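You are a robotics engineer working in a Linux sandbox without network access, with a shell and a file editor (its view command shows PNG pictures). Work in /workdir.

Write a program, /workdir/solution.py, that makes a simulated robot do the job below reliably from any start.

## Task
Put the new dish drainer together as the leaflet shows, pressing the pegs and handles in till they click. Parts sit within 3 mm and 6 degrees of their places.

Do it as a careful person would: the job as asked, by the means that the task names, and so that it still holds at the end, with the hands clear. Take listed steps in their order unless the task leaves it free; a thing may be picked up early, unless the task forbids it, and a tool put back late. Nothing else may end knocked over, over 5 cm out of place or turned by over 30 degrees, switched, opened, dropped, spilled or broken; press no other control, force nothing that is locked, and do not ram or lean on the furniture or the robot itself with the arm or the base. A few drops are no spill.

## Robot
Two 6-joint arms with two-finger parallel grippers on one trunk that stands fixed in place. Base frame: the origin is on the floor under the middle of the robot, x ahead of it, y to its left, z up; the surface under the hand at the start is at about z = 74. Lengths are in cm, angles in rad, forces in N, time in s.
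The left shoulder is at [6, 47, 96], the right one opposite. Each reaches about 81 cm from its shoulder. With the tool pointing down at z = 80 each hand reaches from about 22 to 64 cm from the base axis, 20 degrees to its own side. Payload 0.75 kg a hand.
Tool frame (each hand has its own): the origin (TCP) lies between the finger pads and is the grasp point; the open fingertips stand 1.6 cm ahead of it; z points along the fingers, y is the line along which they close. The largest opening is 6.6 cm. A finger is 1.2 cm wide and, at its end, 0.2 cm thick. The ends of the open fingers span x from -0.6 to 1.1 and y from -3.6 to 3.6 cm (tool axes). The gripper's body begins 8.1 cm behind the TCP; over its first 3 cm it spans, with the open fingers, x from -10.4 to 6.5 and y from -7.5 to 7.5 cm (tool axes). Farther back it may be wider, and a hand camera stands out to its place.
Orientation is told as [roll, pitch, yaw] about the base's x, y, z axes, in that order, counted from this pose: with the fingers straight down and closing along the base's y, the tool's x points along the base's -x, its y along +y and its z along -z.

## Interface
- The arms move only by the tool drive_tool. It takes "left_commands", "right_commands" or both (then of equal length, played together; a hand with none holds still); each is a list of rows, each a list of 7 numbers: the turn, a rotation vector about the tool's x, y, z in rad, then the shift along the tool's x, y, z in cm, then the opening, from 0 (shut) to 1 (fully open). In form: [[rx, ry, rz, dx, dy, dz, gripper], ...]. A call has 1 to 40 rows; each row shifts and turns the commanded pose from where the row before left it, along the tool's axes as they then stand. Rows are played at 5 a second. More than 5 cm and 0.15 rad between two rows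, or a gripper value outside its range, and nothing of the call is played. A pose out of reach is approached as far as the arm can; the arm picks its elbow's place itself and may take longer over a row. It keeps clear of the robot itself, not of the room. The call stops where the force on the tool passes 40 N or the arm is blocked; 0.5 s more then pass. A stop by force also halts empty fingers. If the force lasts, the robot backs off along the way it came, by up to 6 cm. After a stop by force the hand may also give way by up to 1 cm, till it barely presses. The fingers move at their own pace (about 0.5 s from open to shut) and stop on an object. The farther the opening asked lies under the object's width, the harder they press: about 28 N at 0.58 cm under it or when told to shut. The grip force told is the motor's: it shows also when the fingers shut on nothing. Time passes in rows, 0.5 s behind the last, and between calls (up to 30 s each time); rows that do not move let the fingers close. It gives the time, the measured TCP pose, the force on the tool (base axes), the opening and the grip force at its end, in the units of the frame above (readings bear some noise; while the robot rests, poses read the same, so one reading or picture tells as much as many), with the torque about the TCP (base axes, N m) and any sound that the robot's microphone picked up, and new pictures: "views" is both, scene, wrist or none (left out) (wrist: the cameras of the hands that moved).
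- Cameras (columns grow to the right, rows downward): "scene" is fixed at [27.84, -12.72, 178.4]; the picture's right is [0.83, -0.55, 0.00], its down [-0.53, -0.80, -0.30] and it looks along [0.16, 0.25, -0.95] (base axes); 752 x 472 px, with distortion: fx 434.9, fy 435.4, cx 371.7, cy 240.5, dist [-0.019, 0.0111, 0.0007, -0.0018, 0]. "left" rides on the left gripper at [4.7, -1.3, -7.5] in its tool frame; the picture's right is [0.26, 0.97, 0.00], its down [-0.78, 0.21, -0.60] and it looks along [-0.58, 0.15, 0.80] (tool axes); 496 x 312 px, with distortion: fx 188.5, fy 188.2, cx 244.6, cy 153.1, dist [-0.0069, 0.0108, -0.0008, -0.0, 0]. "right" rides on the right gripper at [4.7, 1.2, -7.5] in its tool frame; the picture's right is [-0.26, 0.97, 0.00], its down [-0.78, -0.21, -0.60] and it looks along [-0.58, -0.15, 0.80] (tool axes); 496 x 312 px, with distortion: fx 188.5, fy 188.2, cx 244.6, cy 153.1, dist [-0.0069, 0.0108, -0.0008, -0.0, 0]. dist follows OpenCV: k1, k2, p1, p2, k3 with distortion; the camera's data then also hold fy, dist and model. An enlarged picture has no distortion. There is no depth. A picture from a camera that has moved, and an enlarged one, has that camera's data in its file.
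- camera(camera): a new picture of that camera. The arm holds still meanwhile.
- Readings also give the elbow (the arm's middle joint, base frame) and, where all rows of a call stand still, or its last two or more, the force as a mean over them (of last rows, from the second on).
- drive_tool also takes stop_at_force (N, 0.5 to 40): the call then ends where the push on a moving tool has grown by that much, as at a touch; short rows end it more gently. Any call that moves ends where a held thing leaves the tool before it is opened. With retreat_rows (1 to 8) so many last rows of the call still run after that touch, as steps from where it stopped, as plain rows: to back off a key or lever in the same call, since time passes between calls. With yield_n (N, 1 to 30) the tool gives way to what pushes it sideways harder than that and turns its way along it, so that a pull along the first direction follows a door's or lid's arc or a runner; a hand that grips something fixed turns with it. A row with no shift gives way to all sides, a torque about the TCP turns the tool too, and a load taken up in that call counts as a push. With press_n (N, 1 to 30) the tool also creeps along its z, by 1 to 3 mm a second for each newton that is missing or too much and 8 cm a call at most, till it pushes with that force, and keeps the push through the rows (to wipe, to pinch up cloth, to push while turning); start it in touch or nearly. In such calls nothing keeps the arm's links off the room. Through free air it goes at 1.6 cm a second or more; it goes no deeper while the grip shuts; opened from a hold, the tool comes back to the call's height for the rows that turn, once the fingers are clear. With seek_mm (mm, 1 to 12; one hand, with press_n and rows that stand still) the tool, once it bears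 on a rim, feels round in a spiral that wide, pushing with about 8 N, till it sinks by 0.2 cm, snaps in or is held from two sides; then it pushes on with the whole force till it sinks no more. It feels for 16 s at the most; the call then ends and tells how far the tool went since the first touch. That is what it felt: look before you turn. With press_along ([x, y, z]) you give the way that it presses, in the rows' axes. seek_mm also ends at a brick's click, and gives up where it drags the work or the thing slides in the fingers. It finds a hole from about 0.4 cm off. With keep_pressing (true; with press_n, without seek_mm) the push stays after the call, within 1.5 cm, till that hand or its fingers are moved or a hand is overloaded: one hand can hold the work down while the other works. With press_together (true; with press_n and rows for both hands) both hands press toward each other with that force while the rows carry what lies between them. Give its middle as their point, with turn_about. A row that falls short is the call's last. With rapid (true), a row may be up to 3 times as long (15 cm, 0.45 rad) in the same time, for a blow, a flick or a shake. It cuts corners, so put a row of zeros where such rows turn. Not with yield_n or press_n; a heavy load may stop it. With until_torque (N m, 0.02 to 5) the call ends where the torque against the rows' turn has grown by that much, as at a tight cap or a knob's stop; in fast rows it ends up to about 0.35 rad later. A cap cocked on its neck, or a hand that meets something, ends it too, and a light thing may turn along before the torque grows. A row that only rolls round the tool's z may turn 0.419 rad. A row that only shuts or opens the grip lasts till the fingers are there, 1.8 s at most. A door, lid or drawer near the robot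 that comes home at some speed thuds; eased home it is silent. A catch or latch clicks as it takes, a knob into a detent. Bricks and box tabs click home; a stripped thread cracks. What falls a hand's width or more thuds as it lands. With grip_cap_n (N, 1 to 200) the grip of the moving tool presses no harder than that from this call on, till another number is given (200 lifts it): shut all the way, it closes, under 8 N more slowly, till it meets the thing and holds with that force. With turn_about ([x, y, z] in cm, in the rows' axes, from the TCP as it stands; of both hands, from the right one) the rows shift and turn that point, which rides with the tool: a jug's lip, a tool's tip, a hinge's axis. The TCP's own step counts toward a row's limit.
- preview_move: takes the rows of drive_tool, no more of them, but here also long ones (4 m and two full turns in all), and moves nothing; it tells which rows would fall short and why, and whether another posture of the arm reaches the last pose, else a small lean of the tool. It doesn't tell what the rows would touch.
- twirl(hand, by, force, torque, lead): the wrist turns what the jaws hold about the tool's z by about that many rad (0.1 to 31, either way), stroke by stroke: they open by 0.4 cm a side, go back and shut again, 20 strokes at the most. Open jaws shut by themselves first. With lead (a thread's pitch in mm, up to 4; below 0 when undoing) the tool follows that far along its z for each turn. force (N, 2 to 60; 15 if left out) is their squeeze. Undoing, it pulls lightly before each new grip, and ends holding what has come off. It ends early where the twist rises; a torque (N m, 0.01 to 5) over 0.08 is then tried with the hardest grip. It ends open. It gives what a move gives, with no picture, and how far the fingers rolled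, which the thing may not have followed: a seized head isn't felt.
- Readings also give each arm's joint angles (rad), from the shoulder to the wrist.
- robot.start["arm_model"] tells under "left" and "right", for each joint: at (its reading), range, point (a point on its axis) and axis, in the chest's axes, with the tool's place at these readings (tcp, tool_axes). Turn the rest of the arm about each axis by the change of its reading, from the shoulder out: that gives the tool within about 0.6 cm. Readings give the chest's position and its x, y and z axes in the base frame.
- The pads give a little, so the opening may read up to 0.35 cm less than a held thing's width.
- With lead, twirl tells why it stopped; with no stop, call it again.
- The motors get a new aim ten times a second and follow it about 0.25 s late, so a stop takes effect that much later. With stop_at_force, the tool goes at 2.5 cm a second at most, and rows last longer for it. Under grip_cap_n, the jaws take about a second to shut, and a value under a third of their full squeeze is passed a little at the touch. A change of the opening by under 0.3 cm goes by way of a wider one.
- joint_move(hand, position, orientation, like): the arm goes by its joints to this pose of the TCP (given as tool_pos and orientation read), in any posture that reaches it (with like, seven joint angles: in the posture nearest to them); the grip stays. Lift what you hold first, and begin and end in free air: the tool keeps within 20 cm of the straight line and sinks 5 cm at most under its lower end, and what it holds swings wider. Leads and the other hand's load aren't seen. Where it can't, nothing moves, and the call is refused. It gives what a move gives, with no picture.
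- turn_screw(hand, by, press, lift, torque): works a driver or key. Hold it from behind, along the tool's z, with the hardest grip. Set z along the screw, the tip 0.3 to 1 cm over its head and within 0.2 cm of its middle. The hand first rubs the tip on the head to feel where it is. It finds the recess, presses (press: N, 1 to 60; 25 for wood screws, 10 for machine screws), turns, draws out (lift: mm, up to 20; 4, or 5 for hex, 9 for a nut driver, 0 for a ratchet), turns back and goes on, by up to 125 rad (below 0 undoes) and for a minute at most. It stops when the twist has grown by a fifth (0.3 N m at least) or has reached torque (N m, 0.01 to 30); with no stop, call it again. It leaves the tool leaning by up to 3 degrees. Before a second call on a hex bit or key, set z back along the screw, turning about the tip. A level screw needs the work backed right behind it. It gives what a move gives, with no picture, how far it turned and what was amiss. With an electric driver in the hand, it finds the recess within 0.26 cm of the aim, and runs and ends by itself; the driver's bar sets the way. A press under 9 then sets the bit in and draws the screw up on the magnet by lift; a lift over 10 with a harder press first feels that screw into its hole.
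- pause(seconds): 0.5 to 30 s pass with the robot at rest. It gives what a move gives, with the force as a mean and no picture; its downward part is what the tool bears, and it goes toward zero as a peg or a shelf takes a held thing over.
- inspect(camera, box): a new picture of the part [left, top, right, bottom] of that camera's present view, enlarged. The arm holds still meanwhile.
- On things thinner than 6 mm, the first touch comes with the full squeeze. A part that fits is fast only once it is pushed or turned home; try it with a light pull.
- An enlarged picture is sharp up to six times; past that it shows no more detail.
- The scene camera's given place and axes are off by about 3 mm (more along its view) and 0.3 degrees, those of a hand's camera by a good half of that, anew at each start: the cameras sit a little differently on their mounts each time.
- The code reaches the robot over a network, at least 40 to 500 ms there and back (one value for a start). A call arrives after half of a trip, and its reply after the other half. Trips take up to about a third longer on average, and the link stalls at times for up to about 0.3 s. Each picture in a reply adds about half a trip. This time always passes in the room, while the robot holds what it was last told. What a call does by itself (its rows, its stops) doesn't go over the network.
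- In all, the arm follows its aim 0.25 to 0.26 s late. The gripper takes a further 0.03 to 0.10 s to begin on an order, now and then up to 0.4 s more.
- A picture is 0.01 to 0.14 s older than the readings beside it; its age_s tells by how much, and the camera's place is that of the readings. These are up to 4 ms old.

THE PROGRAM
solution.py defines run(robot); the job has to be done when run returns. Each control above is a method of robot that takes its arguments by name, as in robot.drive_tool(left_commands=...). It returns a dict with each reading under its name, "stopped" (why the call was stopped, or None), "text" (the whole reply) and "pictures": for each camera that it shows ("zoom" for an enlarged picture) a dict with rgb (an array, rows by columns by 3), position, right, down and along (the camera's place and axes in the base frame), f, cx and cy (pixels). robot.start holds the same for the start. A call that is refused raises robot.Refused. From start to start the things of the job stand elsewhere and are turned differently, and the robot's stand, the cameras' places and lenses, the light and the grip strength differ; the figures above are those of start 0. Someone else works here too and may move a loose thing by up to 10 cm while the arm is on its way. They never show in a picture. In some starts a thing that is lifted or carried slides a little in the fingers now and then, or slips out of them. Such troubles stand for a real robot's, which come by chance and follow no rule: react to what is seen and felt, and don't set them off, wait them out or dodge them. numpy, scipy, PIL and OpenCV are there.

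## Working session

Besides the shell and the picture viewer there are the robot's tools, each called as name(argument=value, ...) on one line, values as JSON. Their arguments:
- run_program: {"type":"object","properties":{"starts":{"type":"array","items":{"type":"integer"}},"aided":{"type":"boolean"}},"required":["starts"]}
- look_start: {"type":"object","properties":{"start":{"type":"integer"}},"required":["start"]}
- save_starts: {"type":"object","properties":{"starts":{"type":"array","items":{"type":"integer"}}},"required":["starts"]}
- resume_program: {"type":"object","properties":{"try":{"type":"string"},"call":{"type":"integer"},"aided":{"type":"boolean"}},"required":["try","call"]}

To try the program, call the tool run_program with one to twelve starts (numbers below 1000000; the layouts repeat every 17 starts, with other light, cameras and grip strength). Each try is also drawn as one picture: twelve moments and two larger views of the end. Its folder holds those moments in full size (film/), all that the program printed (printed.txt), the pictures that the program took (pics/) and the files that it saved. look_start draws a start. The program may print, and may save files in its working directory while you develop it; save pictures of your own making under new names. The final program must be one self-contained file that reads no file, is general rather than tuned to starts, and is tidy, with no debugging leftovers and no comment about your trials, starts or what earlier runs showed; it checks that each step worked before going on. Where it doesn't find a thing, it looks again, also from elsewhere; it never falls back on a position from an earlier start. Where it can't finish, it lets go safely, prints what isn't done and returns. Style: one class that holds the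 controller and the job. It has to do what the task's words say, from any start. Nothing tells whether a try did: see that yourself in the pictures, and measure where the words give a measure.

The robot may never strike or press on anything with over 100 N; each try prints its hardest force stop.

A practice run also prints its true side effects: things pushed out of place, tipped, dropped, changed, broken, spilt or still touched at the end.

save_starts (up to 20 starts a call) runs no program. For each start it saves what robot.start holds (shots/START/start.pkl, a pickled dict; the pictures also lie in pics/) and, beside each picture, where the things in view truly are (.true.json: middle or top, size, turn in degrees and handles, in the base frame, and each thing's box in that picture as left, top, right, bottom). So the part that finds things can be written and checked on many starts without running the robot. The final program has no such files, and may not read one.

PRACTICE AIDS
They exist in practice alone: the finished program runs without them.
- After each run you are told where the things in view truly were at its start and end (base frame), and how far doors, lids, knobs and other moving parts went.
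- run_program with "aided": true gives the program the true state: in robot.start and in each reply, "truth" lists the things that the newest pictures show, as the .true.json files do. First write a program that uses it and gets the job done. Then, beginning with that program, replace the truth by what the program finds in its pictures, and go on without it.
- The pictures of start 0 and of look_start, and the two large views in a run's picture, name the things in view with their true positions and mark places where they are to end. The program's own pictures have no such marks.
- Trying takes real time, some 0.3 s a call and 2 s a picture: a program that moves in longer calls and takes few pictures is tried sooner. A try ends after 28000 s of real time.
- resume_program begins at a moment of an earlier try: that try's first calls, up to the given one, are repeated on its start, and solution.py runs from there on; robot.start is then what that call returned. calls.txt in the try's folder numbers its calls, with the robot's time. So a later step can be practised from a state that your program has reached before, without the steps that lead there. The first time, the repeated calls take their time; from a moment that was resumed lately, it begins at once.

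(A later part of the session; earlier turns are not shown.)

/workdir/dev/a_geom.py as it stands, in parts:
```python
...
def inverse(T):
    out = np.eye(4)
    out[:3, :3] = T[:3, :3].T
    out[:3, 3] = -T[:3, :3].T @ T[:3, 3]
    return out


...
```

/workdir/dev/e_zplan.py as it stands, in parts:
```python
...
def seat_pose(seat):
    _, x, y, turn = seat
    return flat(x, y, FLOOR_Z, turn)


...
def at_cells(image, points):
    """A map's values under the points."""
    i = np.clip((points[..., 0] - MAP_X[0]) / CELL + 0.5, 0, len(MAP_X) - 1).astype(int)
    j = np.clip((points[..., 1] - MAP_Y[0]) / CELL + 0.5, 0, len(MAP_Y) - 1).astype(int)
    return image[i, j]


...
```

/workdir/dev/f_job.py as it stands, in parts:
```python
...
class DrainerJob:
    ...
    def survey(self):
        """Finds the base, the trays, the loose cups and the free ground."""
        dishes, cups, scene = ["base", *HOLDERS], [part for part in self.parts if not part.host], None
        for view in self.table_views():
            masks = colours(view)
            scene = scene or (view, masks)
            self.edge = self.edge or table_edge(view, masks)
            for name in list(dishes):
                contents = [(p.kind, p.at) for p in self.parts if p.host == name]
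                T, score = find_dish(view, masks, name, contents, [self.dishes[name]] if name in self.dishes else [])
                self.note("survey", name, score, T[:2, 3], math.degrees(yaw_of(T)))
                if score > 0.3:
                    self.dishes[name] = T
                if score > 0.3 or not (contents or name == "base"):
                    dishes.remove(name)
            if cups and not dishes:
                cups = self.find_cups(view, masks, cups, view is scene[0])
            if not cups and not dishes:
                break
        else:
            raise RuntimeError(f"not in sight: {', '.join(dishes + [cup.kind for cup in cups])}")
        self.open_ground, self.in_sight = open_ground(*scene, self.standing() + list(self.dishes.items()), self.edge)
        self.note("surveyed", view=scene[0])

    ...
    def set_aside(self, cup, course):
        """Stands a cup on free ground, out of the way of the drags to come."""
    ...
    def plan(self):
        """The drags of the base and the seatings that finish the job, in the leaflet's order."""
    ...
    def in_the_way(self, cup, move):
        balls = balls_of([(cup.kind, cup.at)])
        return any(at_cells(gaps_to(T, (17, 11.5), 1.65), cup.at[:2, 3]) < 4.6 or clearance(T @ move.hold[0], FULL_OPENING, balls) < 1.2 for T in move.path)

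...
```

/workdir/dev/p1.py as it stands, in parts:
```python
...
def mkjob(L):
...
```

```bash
        """Gives these cups the places of the cups that the view shows; tells which are left over."""
        others, found = [(kind, T, -1) for kind, T in self.standing(*cups)], []
        for x, y in cup_guesses(view, masks):
            inside = [name for name, T in self.dishes.items() if (np.abs(carry(inverse(T), (x, y, 0))[:2]) < SHAPES[name].edges[:, :2].max(0) - 1.5).all()]
            if "base" not in inside and x > self.edge:
                fits = [fit_flat(view, "cup", [], flat(x, y, TABLE_Z + FLOOR_Z * bool(inside), yaw), others, 1.5, 0.2) for yaw in (0, 0.52, 1.05)]
                found.append(max(fits, key=lambda fit: fit[1]))
        cups = list(cups)
        for T, score in sorted(found, key=lambda fit: -fit[1]):
            if cups and score > 0.35 and all(math.dist(T[:2, 3], P[:2, 3]) > 5 for kind, P in self.standing(*cups) if kind == "cup"):
                cup = cups.pop(int(np.argmin([0 if cup.at is None else math.dist(cup.at[:2, 3], T[:2, 3]) for cup in cups])))
                cup.at = fit_flat(self.scene_zoom(T[:3, 3] + 5 * UP, 10), "cup", [], T, others, 0.6, 0.2, 4)[0] if zoom else T
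                self.note("survey cup", score, cup.at[:3, 3], math.degrees(yaw_of(cup.at)))
        return cups

    def locate_held(self, view, part):
        """Finds how the part lies in the fingers: about as it was gripped, unless the view plainly shows that it has slid."""
        frame = view.tool @ pose((0.25, 0, 0.7))
        slides = grid(span(0.6, 0.15), [0], span(1.05, 0.15), [0], span(0.15, 0.03), [0])
        slides = (slides.reshape(-1, 3) @ frame[:3, :3].T).reshape(-1, 6)
        slid, slid_score = register(view, [(part.kind, view.tool @ part.at, -1)], (), frame, [0.5, 0.15, 0.6, 0.05, 0.08, 0.02], slides, 3)
        kept, score = register(view, [(part.kind, view.tool @ part.gripped, -1)], (), frame, [0.12, 0.12, 0.1, 0.03, 0.02, 0.02])
        slid, kept = inverse(view.tool) @ slid @ view.tool @ part.at, inverse(view.tool) @ kept @ view.tool @ part.gripped
        self.note("held", score, step_between(part.gripped, kept), slid_score, step_between(part.gripped, slid))
        if slid_score > max(0.35, score + (0.15 if part.kind in CLICKING and not part.pressed else 0.05)):
            part.at = slid
        elif score > 0.3:
            part.at = kept

    def sight(self, hand, things, wide=False):
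        """Finds how the hand truly stands from where its camera sees these things."""
        view = self.wrist_view(hand)
        for steps in [None][wide:] + [grid([0], [0], [0], span(0.14, 0.014), span(0.14, 0.014), span(0.12, 0.03))]:
            E, score = register(view, things, (), pose(view.T[:3, 3]), [1.5, 1.5, 1.0, 0.06, 0.06, 0.06], steps)
            if score > 0.55:
                break
        view.tool, view.T = inverse(E) @ view.tool, inverse(E) @ view.T
        skew = step_between(view.read, view.tool).reshape(2, 3) @ flat(0, 0, 0, bearing(hand, view.read))[:3, :3]
        self.note("hand", things[0][0], score, skew.ravel(), view=view)
        if score < (0.45 if wide and not self.troubles else 0.33) or np.linalg.norm(skew[0]) > 3.5 or np.linalg.norm(skew[1]) > 0.2:
            raise RuntimeError(f"the {things[0][0]} is not where it was")
        self.arms[hand].skew = skew.ravel()
        return view

    # ------------------------------------------------------------ handling

    def check_grip(self, hand):
        part = self.held(hand)
        if abs(self.state[hand + "_opening"] - GRIP[part.kind][1]) > 0.4:
            raise RuntimeError(f"the {part.kind} is not in the fingers")

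    def come_over(self, hand, T, things, opening, height):
        """Brings the open hand to this height over T by the sight of these things; gives the last view."""
        self.rise(hand)
        self.arms[hand].opening = opening
        high = lifted(T, HOVER_Z - T[2, 3])
        self.travel(hand, high)
        self.sight(hand, things, wide=True)
        self.go(hand, high, lifted(T, height), pace=1.6, learn=0.5)
        return self.sight(hand, things)

    def pick(self, hand, part, G):
        kind, P = part.kind, self.place_of(part)
        clear = SHAPES[kind].balls[:, 2].max() - GRIP[kind][0] + 1.3
        view = self.come_over(hand, P @ G, self.group(part.host) if part.host else [(kind, P, 0.8)], GRIP[kind][2], clear + 1.4)
        if part.host:
            E, score = register(view, [(kind, P, 1.15)], (), P, [0.1, 0.1, 0.02, 0.02, 0.02, 0.02])
            self.note("part", score, step_between(P, E @ P))
            if score < 0.3:
                raise RuntimeError(f"the {kind} is not in its holder")
            P = E @ P
        self.settle(hand, lifted(P @ G, clear + 0.8), within=0.3)
        self.settle(hand, P @ G)
        at = inverse(self.tool(hand)) @ P
        width = self.set_opening(hand, 0)
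        self.note("grip", width, self.state[hand + "_grip_force"])
        if abs(width - GRIP[kind][1]) > 0.4:
            self.set_opening(hand, GRIP[kind][2])
            raise RuntimeError(f"the fingers missed the {kind}")
        at[1, 3] -= carry(at, GRIP[kind][0] * UP)[1]
        part.home = part.host, part.at
        part.host, part.at, part.gripped, part.pressed, part.rounds = hand, at, at, False, 0
        self.rise(hand)

    def aim(self, part, place, height, aside=(0, 0)):
        """The tool's pose that holds the part so high over the place, and so far aside in the place's axes."""
        return place @ pose((*aside, height)) @ inverse(part.at)

    def offset(self, part, place):
        """How the part lies off the place, in the place's axes."""
        return step_between(np.eye(4), inverse(place) @ self.place_of(part))

    def insert(self, hand, part, host, place):
        """Sets the held part into the dish's socket at this place, and presses it home."""
        self.travel(hand, self.aim(part, place, CARRY))
        self.sight(hand, self.group(host), wide=True)
        self.go(hand, self.aim(part, place, CARRY), self.aim(part, place, 3.0), pace=1.5, learn=0.5)
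        middle = np.zeros(2)
        for attempt in range(4):
            self.sight(hand, self.group(host))
            self.settle(hand, self.aim(part, place, 1.75, middle), part.at[:3, 3], 0.12)
            self.note("over", attempt, self.offset(part, place), self.truth(part, place))
            if self.feel_in(hand, part, host, place, middle):
                self.note("RESULT", part.kind, attempt)
                return
            pitch = self.offset(part, place)[4]
            if part.kind in ARCHES and abs(pitch) > 0.04:
                middle[0] += 0.15 * np.sign(pitch)
            self.relax(hand)
            self.go(hand, lifted(self.tool(hand), 2.6 - self.offset(part, place)[2]), pace=0.5)
        raise RuntimeError(f"the {part.kind} does not go in")

    def feel_in(self, hand, part, host, place, middle):
        """Lowers the part and slides it over the socket's rim till it sinks in; tells whether it is home."""
        self.snapped, drift, level = False, np.zeros(2), None
        self.go(hand, self.aim(part, place, 0.8, middle), pace=0.3)
        self.note("down", self.offset(part, place), self.truth(part, place))
        for aside in middle + SEARCH:
            for _ in range(3):
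                sunk = self.bear(hand, 3, self.aim(part, place, 0, aside - drift))
                here = self.offset(part, place)
                self.note("touch", aside, here, self.truth(part, place))
                if sunk < 0.1 or here[2] < 0.7:
                    break
            if level is None:
                level = math.inf if part.kind == "peg" else max(0.8, here[2] - 0.3)
            if self.snapped or here[2] < level:
                if self.press_home(hand, part, host, place, aside):
                    return True
                here = self.offset(part, place)
                if abs(here[4]) > 0.04 or math.hypot(*here[:2]) > 0.9:
                    return False
                level = here[2] - 0.25
            drift = np.clip(drift + 0.5 * (here[:2] - aside), -0.3, 0.3)
        return False

    def press_home(self, hand, part, host, place, aside):
        """Presses the part down; tells whether it has clicked or, if it is one that doesn't, is seen to sit on the socket's floor."""
        clicks = part.kind in CLICKING and host == "base"
        height = self.offset(part, place)[2]
        if not clicks and height > 0.2:
            self.go(hand, self.aim(part, place, max(-0.1, height - 0.6), aside), pace=0.25)
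        for force in (6, 9, 12, 15, 18) if clicks else (4, 6, 8):
            if self.snapped:
                break
            sunk = self.bear(hand, force, self.aim(part, place, 0, aside))
            here = self.offset(part, place)
            self.note("push", force, here, self.truth(part, place))
            if math.hypot(*here[:2]) > 0.9 or (not clicks and here[2] < 0.25 and sunk < 0.15) or (force > 10 and here[2] > 0.9):
                break
        self.relax(hand)
        if self.snapped:
            return True
        part.pressed = True
        self.sight(hand, self.group(host))
        here = self.offset(part, place)
        self.note("seated", here, self.truth(part, place))
        return not clicks and here[2] < 0.4 and math.hypot(*here[:2]) < 0.6 and abs(here[4]) < 0.07

    def stand(self, hand, part, place):
        """Lowers the held part till it stands at this place."""
        self.travel(hand, self.aim(part, place, CARRY + FLOOR_Z))
        self.wrist_view(hand)
        self.go(hand, self.aim(part, place, CARRY + FLOOR_Z), self.aim(part, place, 2.5), pace=1.5, learn=0.7)
        self.settle(hand, self.aim(part, place, 1.5), part.at[:3, 3], 0.4)
        self.go(hand, self.aim(part, place, 0.3), pace=0.4)
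        for _ in range(8):
            if self.bear(hand, 4, self.aim(part, place, 0)) < 0.08:
                break
        self.relax(hand)
        self.note("stood", self.offset(part, place))

    def put(self, hand, part, host, place):
        """Puts the held part at this place, in a dish or on the table, and lets go of it."""
        if host:
            self.insert(hand, part, host, place)
            at = inverse(self.dishes[host]) @ place
        else:
            self.stand(hand, part, place)
            T = self.place_of(part)
            at = flat(*T[:2, 3], place[2, 3], yaw_of(T))
        self.set_opening(hand, GRIP[part.kind][3 if host == "base" else 2])
        part.host, part.at = host, at
        self.rise(hand)

    def grasp_costs(self, hand, part, tools, opening):
        return self.effort(hand, lifted(tools, CARRY)) + crowding(tools, opening, balls_of(self.standing(part)))

    def choose(self, part, places):
        """The cheapest way to take the part to the place given for each hand: its cost, the hand, the grasp and its style."""
        (poses, styles), options = GRASPS[part.kind], []
        for hand, place in places.items():
            picks = self.grasp_costs(hand, part, self.place_of(part) @ poses, GRIP[part.kind][2])
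            totals = styles + part.tried[hand] + picks.min(1) + self.grasp_costs(hand, part, place @ poses, GRIP[part.kind][3]).min(1)
            style = np.argmin(totals)
            options.append((totals[style], hand, poses[style, np.argmin(picks[style])], style))
        return min(options, key=lambda option: option[0])

    def best_turn(self, hand, part, place):
        """The cost of bringing the held part to the place, and the turn of the place that suits the hand best."""
        count = GRASPS[part.kind][0].shape[1]
        places = np.array([place @ flat(0, 0, 0, 2 * math.pi * k / count) for k in range(count)])
        costs = self.grasp_costs(hand, part, places @ inverse(part.at), GRIP[part.kind][3])
        return costs.min(), places[np.argmin(costs)]

    def fit(self, seat, part):
        """Fetches this part, or any of the right kind, and seats it."""
        places = dict.fromkeys(SHOULDER, self.dishes["base"] @ seat_pose(seat))
        parts = [part] if part else [p for p in self.parts if p.kind == seat[0] and p.host != "base"]
        cost, hand, G, style, part = min([(*self.choose(p, places), p) for p in parts], key=lambda option: option[0])
        self.note("FIT", seat, hand, cost, tilt_of(G @ TOOL_DOWN))
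        if cost > 12:
            raise RuntimeError(f"the {part.kind} cannot be taken to its seat")
        part.seat = seat
        part.tried[hand][style] += 0.7
        self.pick(hand, part, G)
        self.deliver(hand, part)

    def deliver(self, hand, part):
        """Seats the held part. Where that is out of reach, or has failed twice, the part goes back."""
        part.rounds += 1
        cost, place = self.best_turn(hand, part, self.dishes["base"] @ seat_pose(part.seat)) if part.seat else (NEVER, None)
        if cost > 14 or part.rounds > 2:
            host, at = part.home
            self.put(hand, part, host, self.best_turn(hand, part, self.dishes[host] @ at if host else at)[1])
            return
        things = self.group("base")
        self.put(hand, part, "base", place)
        self.filled.append(part.seat)
        self.troubles = self.drags = 0
        self.devcheck(hand, part, things)

    def set_aside(self, cup, course):
        """Stands a cup on free ground, out of the way of the drags to come."""
        drags = [move for move in course if move.path]
        room = np.minimum(self.open_ground - 1.5, MAP_X[:, None] - self.edge)
        for T in [self.dishes[tray] for tray in HOLDERS]:
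            room = np.minimum(room, gaps_to(T, (14.5, 11.5), 1.8))
        for T in [self.dishes["base"]] + [T for move in drags for T in move.path]:
            room = np.minimum(room, gaps_to(T, (17, 11.5), 1.65) - 1.5)
        cells = grid(MAP_X, MAP_Y)
        for point in [(T @ move.hold[0])[:2, 3] for move in drags for T in move.path]:
            room = np.minimum(room, np.linalg.norm(cells - point, axis=1).reshape(room.shape) - 9)
        for _, T in self.standing(cup):
            room = np.minimum(room, np.linalg.norm(cells - T[:2, 3], axis=1).reshape(room.shape) - 5)
        options = []
        for hand in SHOULDER:
            far = np.linalg.norm(cells - SHOULDER[hand][:2], axis=1).reshape(room.shape)
            worth = np.minimum(room, 6.5) - 0.02 * np.abs(far - 38) - 9 * ((far > 55) | (far < 26) | (np.abs(MAP_Y) > 56)) - 1.5 * ~self.in_sight
            x, y, _ = peaks(worth[None], 1, 0)[0]
            place = flat(x, y, TABLE_Z, yaw_of(self.dishes["peg_tray"]))
            cost, _, G, _ = self.choose(cup, {hand: place})
            options.append((cost + 3 * max(0, 4.5 - worth.max()) ** 2, hand, G, place))
        cost, hand, G, place = min(options, key=lambda option: option[0])
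        self.note("ASIDE", hand, cost, cup.at[:2, 3], place[:2, 3])
        if cost > 12:
            raise RuntimeError("there is no room to set a cup aside")
        cup.seat = None
        self.pick(hand, cup, G)
        self.put(hand, cup, None, self.best_turn(hand, cup, place)[1])

    def drag(self, hand, hold, path):
        """Slides the base along the path."""
        G, width, _ = hold
        arm = self.arms[hand]
        self.come_over(hand, self.dishes["base"] @ G, self.group("base"), width + 1.35, 3.6)
        self.settle(hand, lifted(self.dishes["base"] @ G, 2.4), within=0.25)
        self.settle(hand, self.dishes["base"] @ G)
        found = self.set_opening(hand, 0)
        self.note("hold", found, width, self.state[hand + "_grip_force"])
        if abs(found - width) < 0.45:
            tools = [lifted(T @ G, 0.1) for T in path[1:]]
            self.go(hand, *tools, pace=0.9)
            for _ in range(3):
                miss = step_between(self.tool(hand), tools[-1]) * [1, 1, 0, 0, 0, 1]
                self.note("dragged", miss, self.state[hand + "_opening"], self.truth(None, None))
                if math.hypot(*miss[:2]) + 15 * abs(miss[5]) < 0.6:
                    break
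                self.drive(hand, [moved(arm.aim, miss * k / 3) for k in (1, 2, 3, 3, 3)])
            self.relax(hand)
            T = self.tool(hand) @ inverse(G)
            self.dishes["base"] = flat(*T[:2, 3], TABLE_Z, yaw_of(T))
        self.set_opening(hand, width + 1.0)
        self.rise(hand)
        if abs(found - width) >= 0.45:
            raise RuntimeError("the fingers missed the base")

    # ------------------------------------------------------------ planning

    def plan(self):
        """The drags of the base and the seatings that finish the job, in the leaflet's order."""
        loose, trays = [p for p in self.parts if p.host != "base"], [self.dishes[tray] for tray in HOLDERS]
        cups = [p for p in loose if p.kind == "cup"]
        gaps = np.min([self.open_ground] + [gaps_to(T, (14.5, 11.5), 1.8) for T in trays], axis=0)
        near_cups = np.min([np.full(gaps.shape, 99.0)] + [gaps_to(cup.at, (2.6, 2.6), 0.6) for cup in cups], axis=0)
        lattice = base_lattice(self.dishes["base"], gaps, near_cups, self.edge)
        heights = height_map(balls_of([(p.kind, self.place_of(p)) for p in loose if p.host]), trays)
        margins, reaches = np.where(np.arange(len(lattice.poses)) == lattice.here, 0, 0.7), {}

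        def reach(hand, seat):
            if (hand, seat) not in reaches:
                places = lattice.poses @ seat_pose(seat)
                near = (np.linalg.norm(places[:, :2, 3] - SHOULDER[hand][:2], axis=1) < 73) & (places[:, 0, 3] > self.edge + 0.5)
                bases, tools = lattice.poses[near], seat_pose(seat) @ GRASPS[seat[0]][0]
                costs = self.effort(hand, bases[:, None, None] @ lifted(tools, CARRY), margins[near, None, None]) if near.any() else np.zeros((0, *tools.shape[:2]))
                for k in np.ndindex(tools.shape[:2]):
                    able = costs[(..., *k)] < 6
                    costs[(able, *k)] += 3 * bumps(bases[able], tools[k], GRIP[seat[0]][3], heights)
                reaches[hand, seat] = near, costs
            return reaches[hand, seat]

        def seating(seat, part, done):
            kind, costs = seat[0], np.full(len(lattice.poses), NEVER)
            poses, styles = GRASPS[kind]
            crowd = crowding(seat_pose(seat) @ poses, GRIP[kind][3], balls_of([(other[0], seat_pose(other)) for other in done]))
            sources = np.array([self.place_of(p) for p in ([part] if part else loose) if p.kind == kind])
            for hand in SHOULDER:
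                picks = styles + self.effort(hand, lifted(sources[:, None, None] @ poses, CARRY)).min(2).mean(0)
                if picks.min() < 8:
                    near, puts = reach(hand, seat)
                    costs[near] = np.minimum(costs[near], (puts + crowd + picks[:, None]).min((1, 2)))
            return np.where(costs < 10, costs, NEVER) + lattice.unease

        steps = []
        for kind in dict.fromkeys(seat[0] for seat in SEATS if seat not in self.filled):
            seats = [seat for seat in SEATS if seat[0] == kind and seat not in self.filled]
            parts = [cups, cups[::-1]] if kind == "cup" else [[None] * len(seats)]
            steps.append([list(zip(order, those)) for order in (seats, seats[::-1]) for those in parts])
        course, total = cheapest_course(lattice, hold_graph(lattice, heights, self.effort), steps, self.filled, seating, 1.5 * self.drags)
        self.note("PLAN", total, len(lattice.poses), *[(m.hand, m.hold[0][:2, 3], m.hold[2], m.path[-1][:2, 3], math.degrees(yaw_of(m.path[-1]))) if m.path else m.seat[0] + str(SEATS.index(m.seat)) for m in course])
        if not course:
            raise RuntimeError("no place for the base brings its seats within reach")
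        return course

    def in_the_way(self, cup, move):
        balls = balls_of([(cup.kind, cup.at)])
        return any(at_cells(gaps_to(T, (17, 11.5), 1.65), cup.at[:2, 3]) < 4.6 or clearance(T @ move.hold[0], FULL_OPENING, balls) < 1.2 for T in move.path)

    def follow(self, course):
        """Does the course up to and with its first drag."""
        for k, move in enumerate(course):
            if not move.path:
                self.fit(move.seat, move.part)
                if move.seat not in self.filled:
                    raise RuntimeError(f"the {move.seat[0]} had to go back")
                continue
            for cup in [p for p in self.parts if not p.host]:
                if self.in_the_way(cup, move):
                    self.set_aside(cup, course[k:])
            self.drag(move.hand, move.hold, move.path)
            self.drags += 1
            return

    def run(self):
        while len(self.filled) < len(SEATS) and self.troubles < 6:
            try:
                self.survey()
                loaded = [hand for hand in SHOULDER if self.held(hand)]
                for hand in loaded:
                    self.check_grip(hand)
                    self.deliver(hand, self.held(hand))
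                if not loaded:
                    self.follow(self.plan())
            except (RuntimeError, self.robot.Refused) as trouble:
                print(trouble)
                self.note("TROUBLE", str(trouble))
                self.troubles += 1
        for hand in SHOULDER:
            self.park(hand)
        self.note("END", len(self.filled), self.verdict())


def run(robot):
    DrainerJob(robot).run()
EOF
python - <<'EOF'
import re
p='/workdir/dev/e_zplan.py'; s=open(p).read()
s=s.replace('''def crowding(kind, T, opening, balls):
    """For each grasp of a part at T, a cost for the hand's coming near the balls."""
    gaps = np.array([[clearance(T @ G, opening, balls) for G in row] for row in GRASPS[kind][0]])''','''def crowding(tools, opening, balls):
    """For each of the tool's poses, a cost for the hand's coming near the balls."""
    gaps = np.reshape([clearance(T, opening, balls) for T in tools.reshape(-1, 4, 4)], tools.shape[:-2])''')
s=s.replace('''def cheapest_course(lattice, graph, steps, filled, seating):
    """The drags and seatings that finish the job. steps: for each, the orders (seat, part) it may be done in; seating gives their costs by pose."""
    costs, history = np.where(np.arange(len(lattice.poses)) == lattice.here, 0, np.inf), []
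    for orders in steps:
        first, tried = after_drags(graph, costs, filled), []
''','''def cheapest_course(lattice, graph, steps, filled, seating, reluctance):
    """The drags and seatings that finish the job.

    steps: for each, the orders of (seat, part) that it may be done in. seating gives the cost of one for each pose of the base.
    reluctance: what it costs more to begin with a drag.
    """
    elsewhere = np.arange(len(lattice.poses)) != lattice.here
    costs, history = np.where(elsewhere, np.inf, 0), []
    for orders in steps:
        first, tried = after_drags(graph, costs, filled), []
        if not history:
            first[0][elsewhere] += reluctance
''')
open(p,'w').write(s)
p='/workdir/dev/e_survey.py'; s=open(p).read()
s=s.replace('''    """How far each cell of the map lies from anything but these things (kind, pose). Greys near the table's edge are the robot's."""''','''    """For each cell of the map: how far it lies from anything but these things (kind, pose), and whether the view would show a cup there.

    Greys near the table's edge are the robot's.
    """''')
s=s.replace('''    return CELL * (cv2.distanceTransform(1 - cells, cv2.DIST_L2, 5) - cv2.distanceTransform(cells, cv2.DIST_L2, 5))''','''    inner = np.pad(np.ones_like(known)[15:-15, 15:-15], 15)
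    return (CELL * (cv2.distanceTransform(1 - cells, cv2.DIST_L2, 5) - cv2.distanceTransform(cells, cv2.DIST_L2, 5)),
            (from_above(view, inner, 0) * from_above(view, inner, 9.5) > 0.5) & (grown(robot.astype(np.uint8), 4) == 0))''')
open(p,'w').write(s)
p='/workdir/dev/g_dev.py'; s=open(p).read()
s=s.replace('''def _note(self, *a, view=None, text=False):
    if text:
        odd = [l for l in self.state['text'].split('\\n') if not l.startswith(('time', 'left', 'right', 'chest')) and l.strip()]
        if odd: print('   TEXT', ' / '.join(odd)[:300], file=LOG, flush=True)
        return''','''NCALL = [0]
def _note(self, *a, view=None, reply=None):
    if reply is not None:
        NCALL[0] += 1
        if reply.get('truth'): self._truthlist = reply['truth']
        if 'zoom' in reply.get('pictures', {}) and 'heard' not in reply['text']: return
        odd = [l for l in reply['text'].split('\\n') if not l.startswith(('time', 'left', 'right', 'chest')) and l.strip()]
        if odd: print('   TEXT', ' / '.join(odd)[:300], file=LOG, flush=True)
        return''')
s=s.replace('''print("%.0f" % self.state["time"], *map(f, a)''','''print("%.0f/%d" % (self.state["time"], NCALL[0]), *map(f, a)''')
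s=s[:s.index('def _truth(self')]+'''def _truth(self, part, place):
    tr = self.state.get('truth')
    if not tr: return ''
    out = ''
    b = [t for t in tr if t['name'] == 'drainer base']
    if b:
        self._tb = flat(*b[0]['centre'][:2], 74, np.radians(b[0]['yaw']))
    if part is not None:
        S = getattr(self, '_tb', self.dishes['base']) @ inverse(self.dishes['base']) @ place
        c = [t for t in tr if KIND.get(t['name']) == part.kind]
        if c:
            t = min(c, key=lambda t: np.linalg.norm(np.array(t['centre'][:2]) - S[:2, 3]))
            out = 'TRUE d %s z %.1f yaw %.0f tilt %s' % ((np.array(t['centre'][:2]) - S[:2, 3]) @ S[:2, :2], t['centre'][2] - t['size'][2] / 2 - 74.4, np.degrees(wrap(np.radians(t['yaw']) - yaw_of(S), np.pi / 2)), t['tilt'])
    if b: out += ' base %s %s' % (b[0]['centre'][:2], b[0]['yaw'])
    return out
DrainerJob.truth = _truth
def _devcheck(self, hand, part, things):
    try: view = self.sight(hand, things)
    except RuntimeError: return
    P = self.place_of(part)
    steps = np.array([np.r_[P[:3, :3] @ s[:3], P[:3, :3] @ s[3:]] for s in np.array([(0, 0, .6, 0, .115, 0), (0, 0, .6, 0, -.115, 0), (0, 0, 1.2, 0, 0, 0), (0, 0, .6, .115, 0, 0), (0, 0, .6, -.115, 0, 0)])])
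    E, score = register(view, [(part.kind, P, 1.15)], (), P, [0.2, 0.2, 0.6, 0.08, 0.08, 0.03], steps)
    self.note("CHECK", part.kind, score, step_between(np.eye(4), inverse(P) @ E @ P), self.truth(part, P), view=view)
DrainerJob.devcheck = _devcheck
def _verdict(self):
    tr = self.robot.camera(camera='scene').get('truth')
    if not tr: return ''
    b = [t for t in tr if t['name'] == 'drainer base'][0]; B = flat(*b['centre'][:2], 74, np.radians(b['yaw'])); bad = []
    for seat in SEATS:
        S = B @ seat_pose(seat); c = [t for t in tr if KIND.get(t['name']) == seat[0]]
        if not c: bad.append(seat); continue
        t = min(c, key=lambda t: np.linalg.norm(np.array(t['centre'][:2]) - S[:2, 3]))
        d = np.linalg.norm(np.array(t['centre'][:2]) - S[:2, 3]); z = t['centre'][2] - t['size'][2] / 2 - 74.4
        if d > 0.35 or z > 0.3 or t['tilt'] > 4: bad.append((seat[0], round(d, 2), round(z, 2), t['tilt']))
    return 'VERDICT ' + (str(bad) if bad else 'ok')
DrainerJob.verdict = _verdict
'''
open(p,'w').write(s)
p='/workdir/dev/p1.py'; s=open(p).read()
s=s.replace("job.open_ground=open_ground(v,m","job.open_ground,job.in_sight=open_ground(v,m")
s=s.replace("    return job\ndef pic","    job.in_sight=np.ones(job.open_ground.shape,bool)\n    return job\ndef pic")
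open(p,'w').write(s)
p='/workdir/dev/g_dev.py'; s=open(p).read()
s=s.replace('''    job.parts = [SimpleNamespace(kind=k, host=t, at=flat(x, y, FLOOR_Z)) for t in HOLDERS for k, x, y in HOLDERS[t]]
    job.parts += [SimpleNamespace(kind='cup', host=None, at=T) for k, T in W if k == 'cup']''','''    for p, T in zip(job.parts[-2:], [T for k, T in W if k == 'cup']): p.at = T''')
open(p,'w').write(s)
EOF
sh dev/mk.sh; python -m pyflakes solution.py 2>/dev/null | head; ls runs/016_start13/pics | wc -l; grep -c TEXT runs/016_start13/log.txt; grep -m3 -A1 -B1 heard runs/016_start13/log.txt
```

```text
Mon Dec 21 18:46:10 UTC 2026
246
0
658 touch [-0.44 -0.41 0.10 | -0.8 0.6 0.3] TRUE d [0.08 0.01] z 0.2 yaw 0 tilt 1 base [38.1, -6.0] -66.0 
   heard: snap
660 touch [-0.58 -0.46 -0.15 | -1.0 0.7 0.6] TRUE d [0.08 0.01] z 0.0 yaw 0 tilt 0 base [38.1, -6.0] -66.0 
--
704 touch [-0.16 -0.14 0.13 | -0.4 0.3 0.2] TRUE d [-0.08 -0.01] z 0.2 yaw 0 tilt 1 base [38.1, -6.1] -66.0 
   heard: snap
705 push 7 [-0.30 -0.26 -0.07 | -0.5 0.4 0.3] TRUE d [-0.08 -0.11] z 0.0 yaw 0 tilt 0 base [38.0, -6.1] -66.0 
--
754 push 7 [0.03 0.00 0.32 | -0.2 -0.4 0.7] TRUE d [ 0.17 -0.04] z 0.4 yaw 1 tilt 2 base [38.0, -6.1] -66.0 
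   heard: snap
756 push 10 [0.01 -0.05 -0.03 | -0.5 -0.6 0.9] TRUE d [ 0.17 -0.04] z 0.1 yaw 1 tilt 2 base [38.0, -6.1] -66.0 
```

```bash
cd /workdir; cat > dev/p2.py <<'EOF'
import sys; a=sys.argv[1:]; sys.argv=sys.argv[:1]
from p1 import *
for L in [int(x) for x in a] or range(17):
    job=mkjob(L); print('L',L,end=' ')
    def pick(hand,part,G): part.host,part.at=hand,inverse(G)
    def put(hand,part,host,place): part.host,part.at=host,place; print('   in sight',at_cells(job.in_sight,place[:2,3]))
    job.pick,job.put=pick,put
    course=job.plan()
    try:
        for k,m in enumerate(course):
            if m.path:
                for cup in [p for p in job.parts if not p.host]:
                    if job.in_the_way(cup,m): job.set_aside(cup,course[k:])
                job.dishes['base']=m.path[-1]
            else:
                p=m.part or next(p for p in job.parts if p.kind==m.seat[0] and p.host!='base'); p.host,p.at='base',seat_pose(m.seat)
    except RuntimeError as e: print('   FAIL',e)
EOF
cd dev; python p2.py 2>&1 | cut -c1-200 | sed 's/tall[0-9] //g; s/low[0-9] //g; s/peg1[0-9] //g; s/handle[0-9] //g'
```

```text
L 0 0/0 PLAN 15.79 4360 (left [ 9.75 10.66] 0 [44.6  13.55] 18.00) cup7 cup6 (left [-10.55  -8.88] 0 [40.85 12.3 ] -64.50) (left [-10.55  -
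0/0 ASIDE left 0.12 [34.6  0.5] [34.  39.5] 
   in sight True
0/0 ASIDE left 0.00 [33.  15.2] [34. 50.] 
   in sight True
L 1 0/0 PLAN 15.38 3548 (left [ 3.35 -8.88] 0 [41.85  1.05] -99.50) cup7 cup6 (left [-10.55  -8.88] 0 [48.1 -0.2] -39.50) 
L 2 0/0 PLAN 14.62 4810 (left [ 3.85 -8.88] 0 [37.5 14.1] -95.50) cup6 cup7 (left [-10.55  -8.88] 0 [45.    7.85] -5.50) 
0/0 ASIDE left 0.00 [34.1  2.3] [33.5 39.5] 
   in sight True
L 3 0/0 PLAN 8.16 4974 (right [ 3.35 -8.88] 0 [39.8   2.35] -6.50) (right [-3.85 -8.88] 0 [41.05 -6.4 ] -51.50) cup7 cup6 
0/0 ASIDE right 0.00 [ 30.3 -12.7] [ 43. -56.] 
   in sight True
L 4 0/0 PLAN 21.28 2896 (left [-3.35 -8.88] 0 [42.85 14.3 ] -100.50) cup6 cup7 (left [-10.55  -8.88] 0 [49.1  10.55] -3.00) (left [-11.05  -8.88] 0 [45
0/0 ASIDE left 2.29 [38.7 13.3] [36.5 56. ] 
   in sight True
L 5 0/0 PLAN 14.46 5300 (right [-15.6    0.25] 0 [46.8  2.6] 2.50) (right [-3.85 -8.88] 0 [43.05 -3.65] -87.50) cup6 cup7 (right [-3.85 -8.88] 0 [50.55 -7.4 ] 
L 6 0/0 PLAN 9.72 4286 (left [-3.35 -8.88] 0 [39.8 10.8] -56.50) cup7 cup6 (left [-10.55  -8.88] 0 [41.05  5.8 ] -11.50) 
0/0 ASIDE right 0.00 [29.6 -3.1] [ 44. -47.] 
   in sight True
L 7 0/0 PLAN 14.78 3034 (left [ 3.85 -8.88] 0 [37.95 14.2 ] -96.50) cup6 cup7 (left [-10.55  -8.88] 0 [44.2   7.95] -6.50) 
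0/0 ASIDE left 0.00 [35.  6.] [33. 56.] 
   in sight True
L 8 0/0 PLAN 12.00 3452 (left [ 3.35 -8.88] 0 [37.35 10.2 ] -98.00) cup7 cup6 (left [-10.55  -8.88] 0 [43.6  5.2] -8.00) 
L 9 0/0 PLAN 7.24 4302 (left [-10.55  -8.88] 0 [38.3   3.35] -26.00) cup7 cup6 
0/0 ASIDE right 0.00 [29.9 -5.2] [ 36.  -55.5] 
   in sight True
L 10 0/0 PLAN 10.38 4048 (right [10.55 -8.88] 0 [36.75  0.95] -88.00) cup6 cup7 (right [-3.85 -8.88] 0 [45.5 -2.8] -13.00) 
0/0 ASIDE right 0.00 [34.9 -5.4] [ 43.5 -53. ] 
   in sight True
L 11 0/0 PLAN 7.93 3562 (right [ 3.85 -8.88] 0 [39.1  0.3] 4.00) cup7 (right [-3.35 -8.88] 0 [41.6 -4.7] -33.50) cup6 
0/0 ASIDE right 0.00 [29.3 -7.4] [ 43.  -55.5] 
   in sight True
0/0 ASIDE right 0.00 [ 50.1 -30.3] [ 31.5 -56. ] 
   in sight True
L 12 0/0 PLAN 8.62 2782 (left [-15.6   -0.25] 0 [33.25  4.95] -89.00) cup7 cup6 (left [-10.55  -8.88] 0 [40.75  2.45] -14.00) 
L 13 0/0 PLAN 6.74 4256 (right [ 3.35 -8.88] 0 [39.6   1.55] -4.00) (right [-3.85 -8.88] 0 [40.85 -5.95] -56.50) cup7 cup6 
L 14 0/0 PLAN 11.12 3660 (left [ 3.85 -8.88] 0 [37.7   3.95] -90.50) cup7 cup6 (left [-10.55  -8.88] 0 [46.45  1.45] -30.50) 
0/0 ASIDE right 0.00 [ 42.3 -10.6] [ 44.  -47.5] 
   in sight True
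L 15 0/0 PLAN 6.95 3908 (right [10.55 -8.88] 0 [33.3   1.55] -84.00) cup6 cup7 (right [-3.85 -8.88] 0 [42.05 -2.2 ] -24.00) 
L 16 0/0 PLAN 8.20 3238 (left [ 3.85 -8.88] 0 [35.35  8.5 ] -94.50) cup7 cup6 (left [-10.55  -8.88] 0 [40.35  4.75] -12.00) 
```

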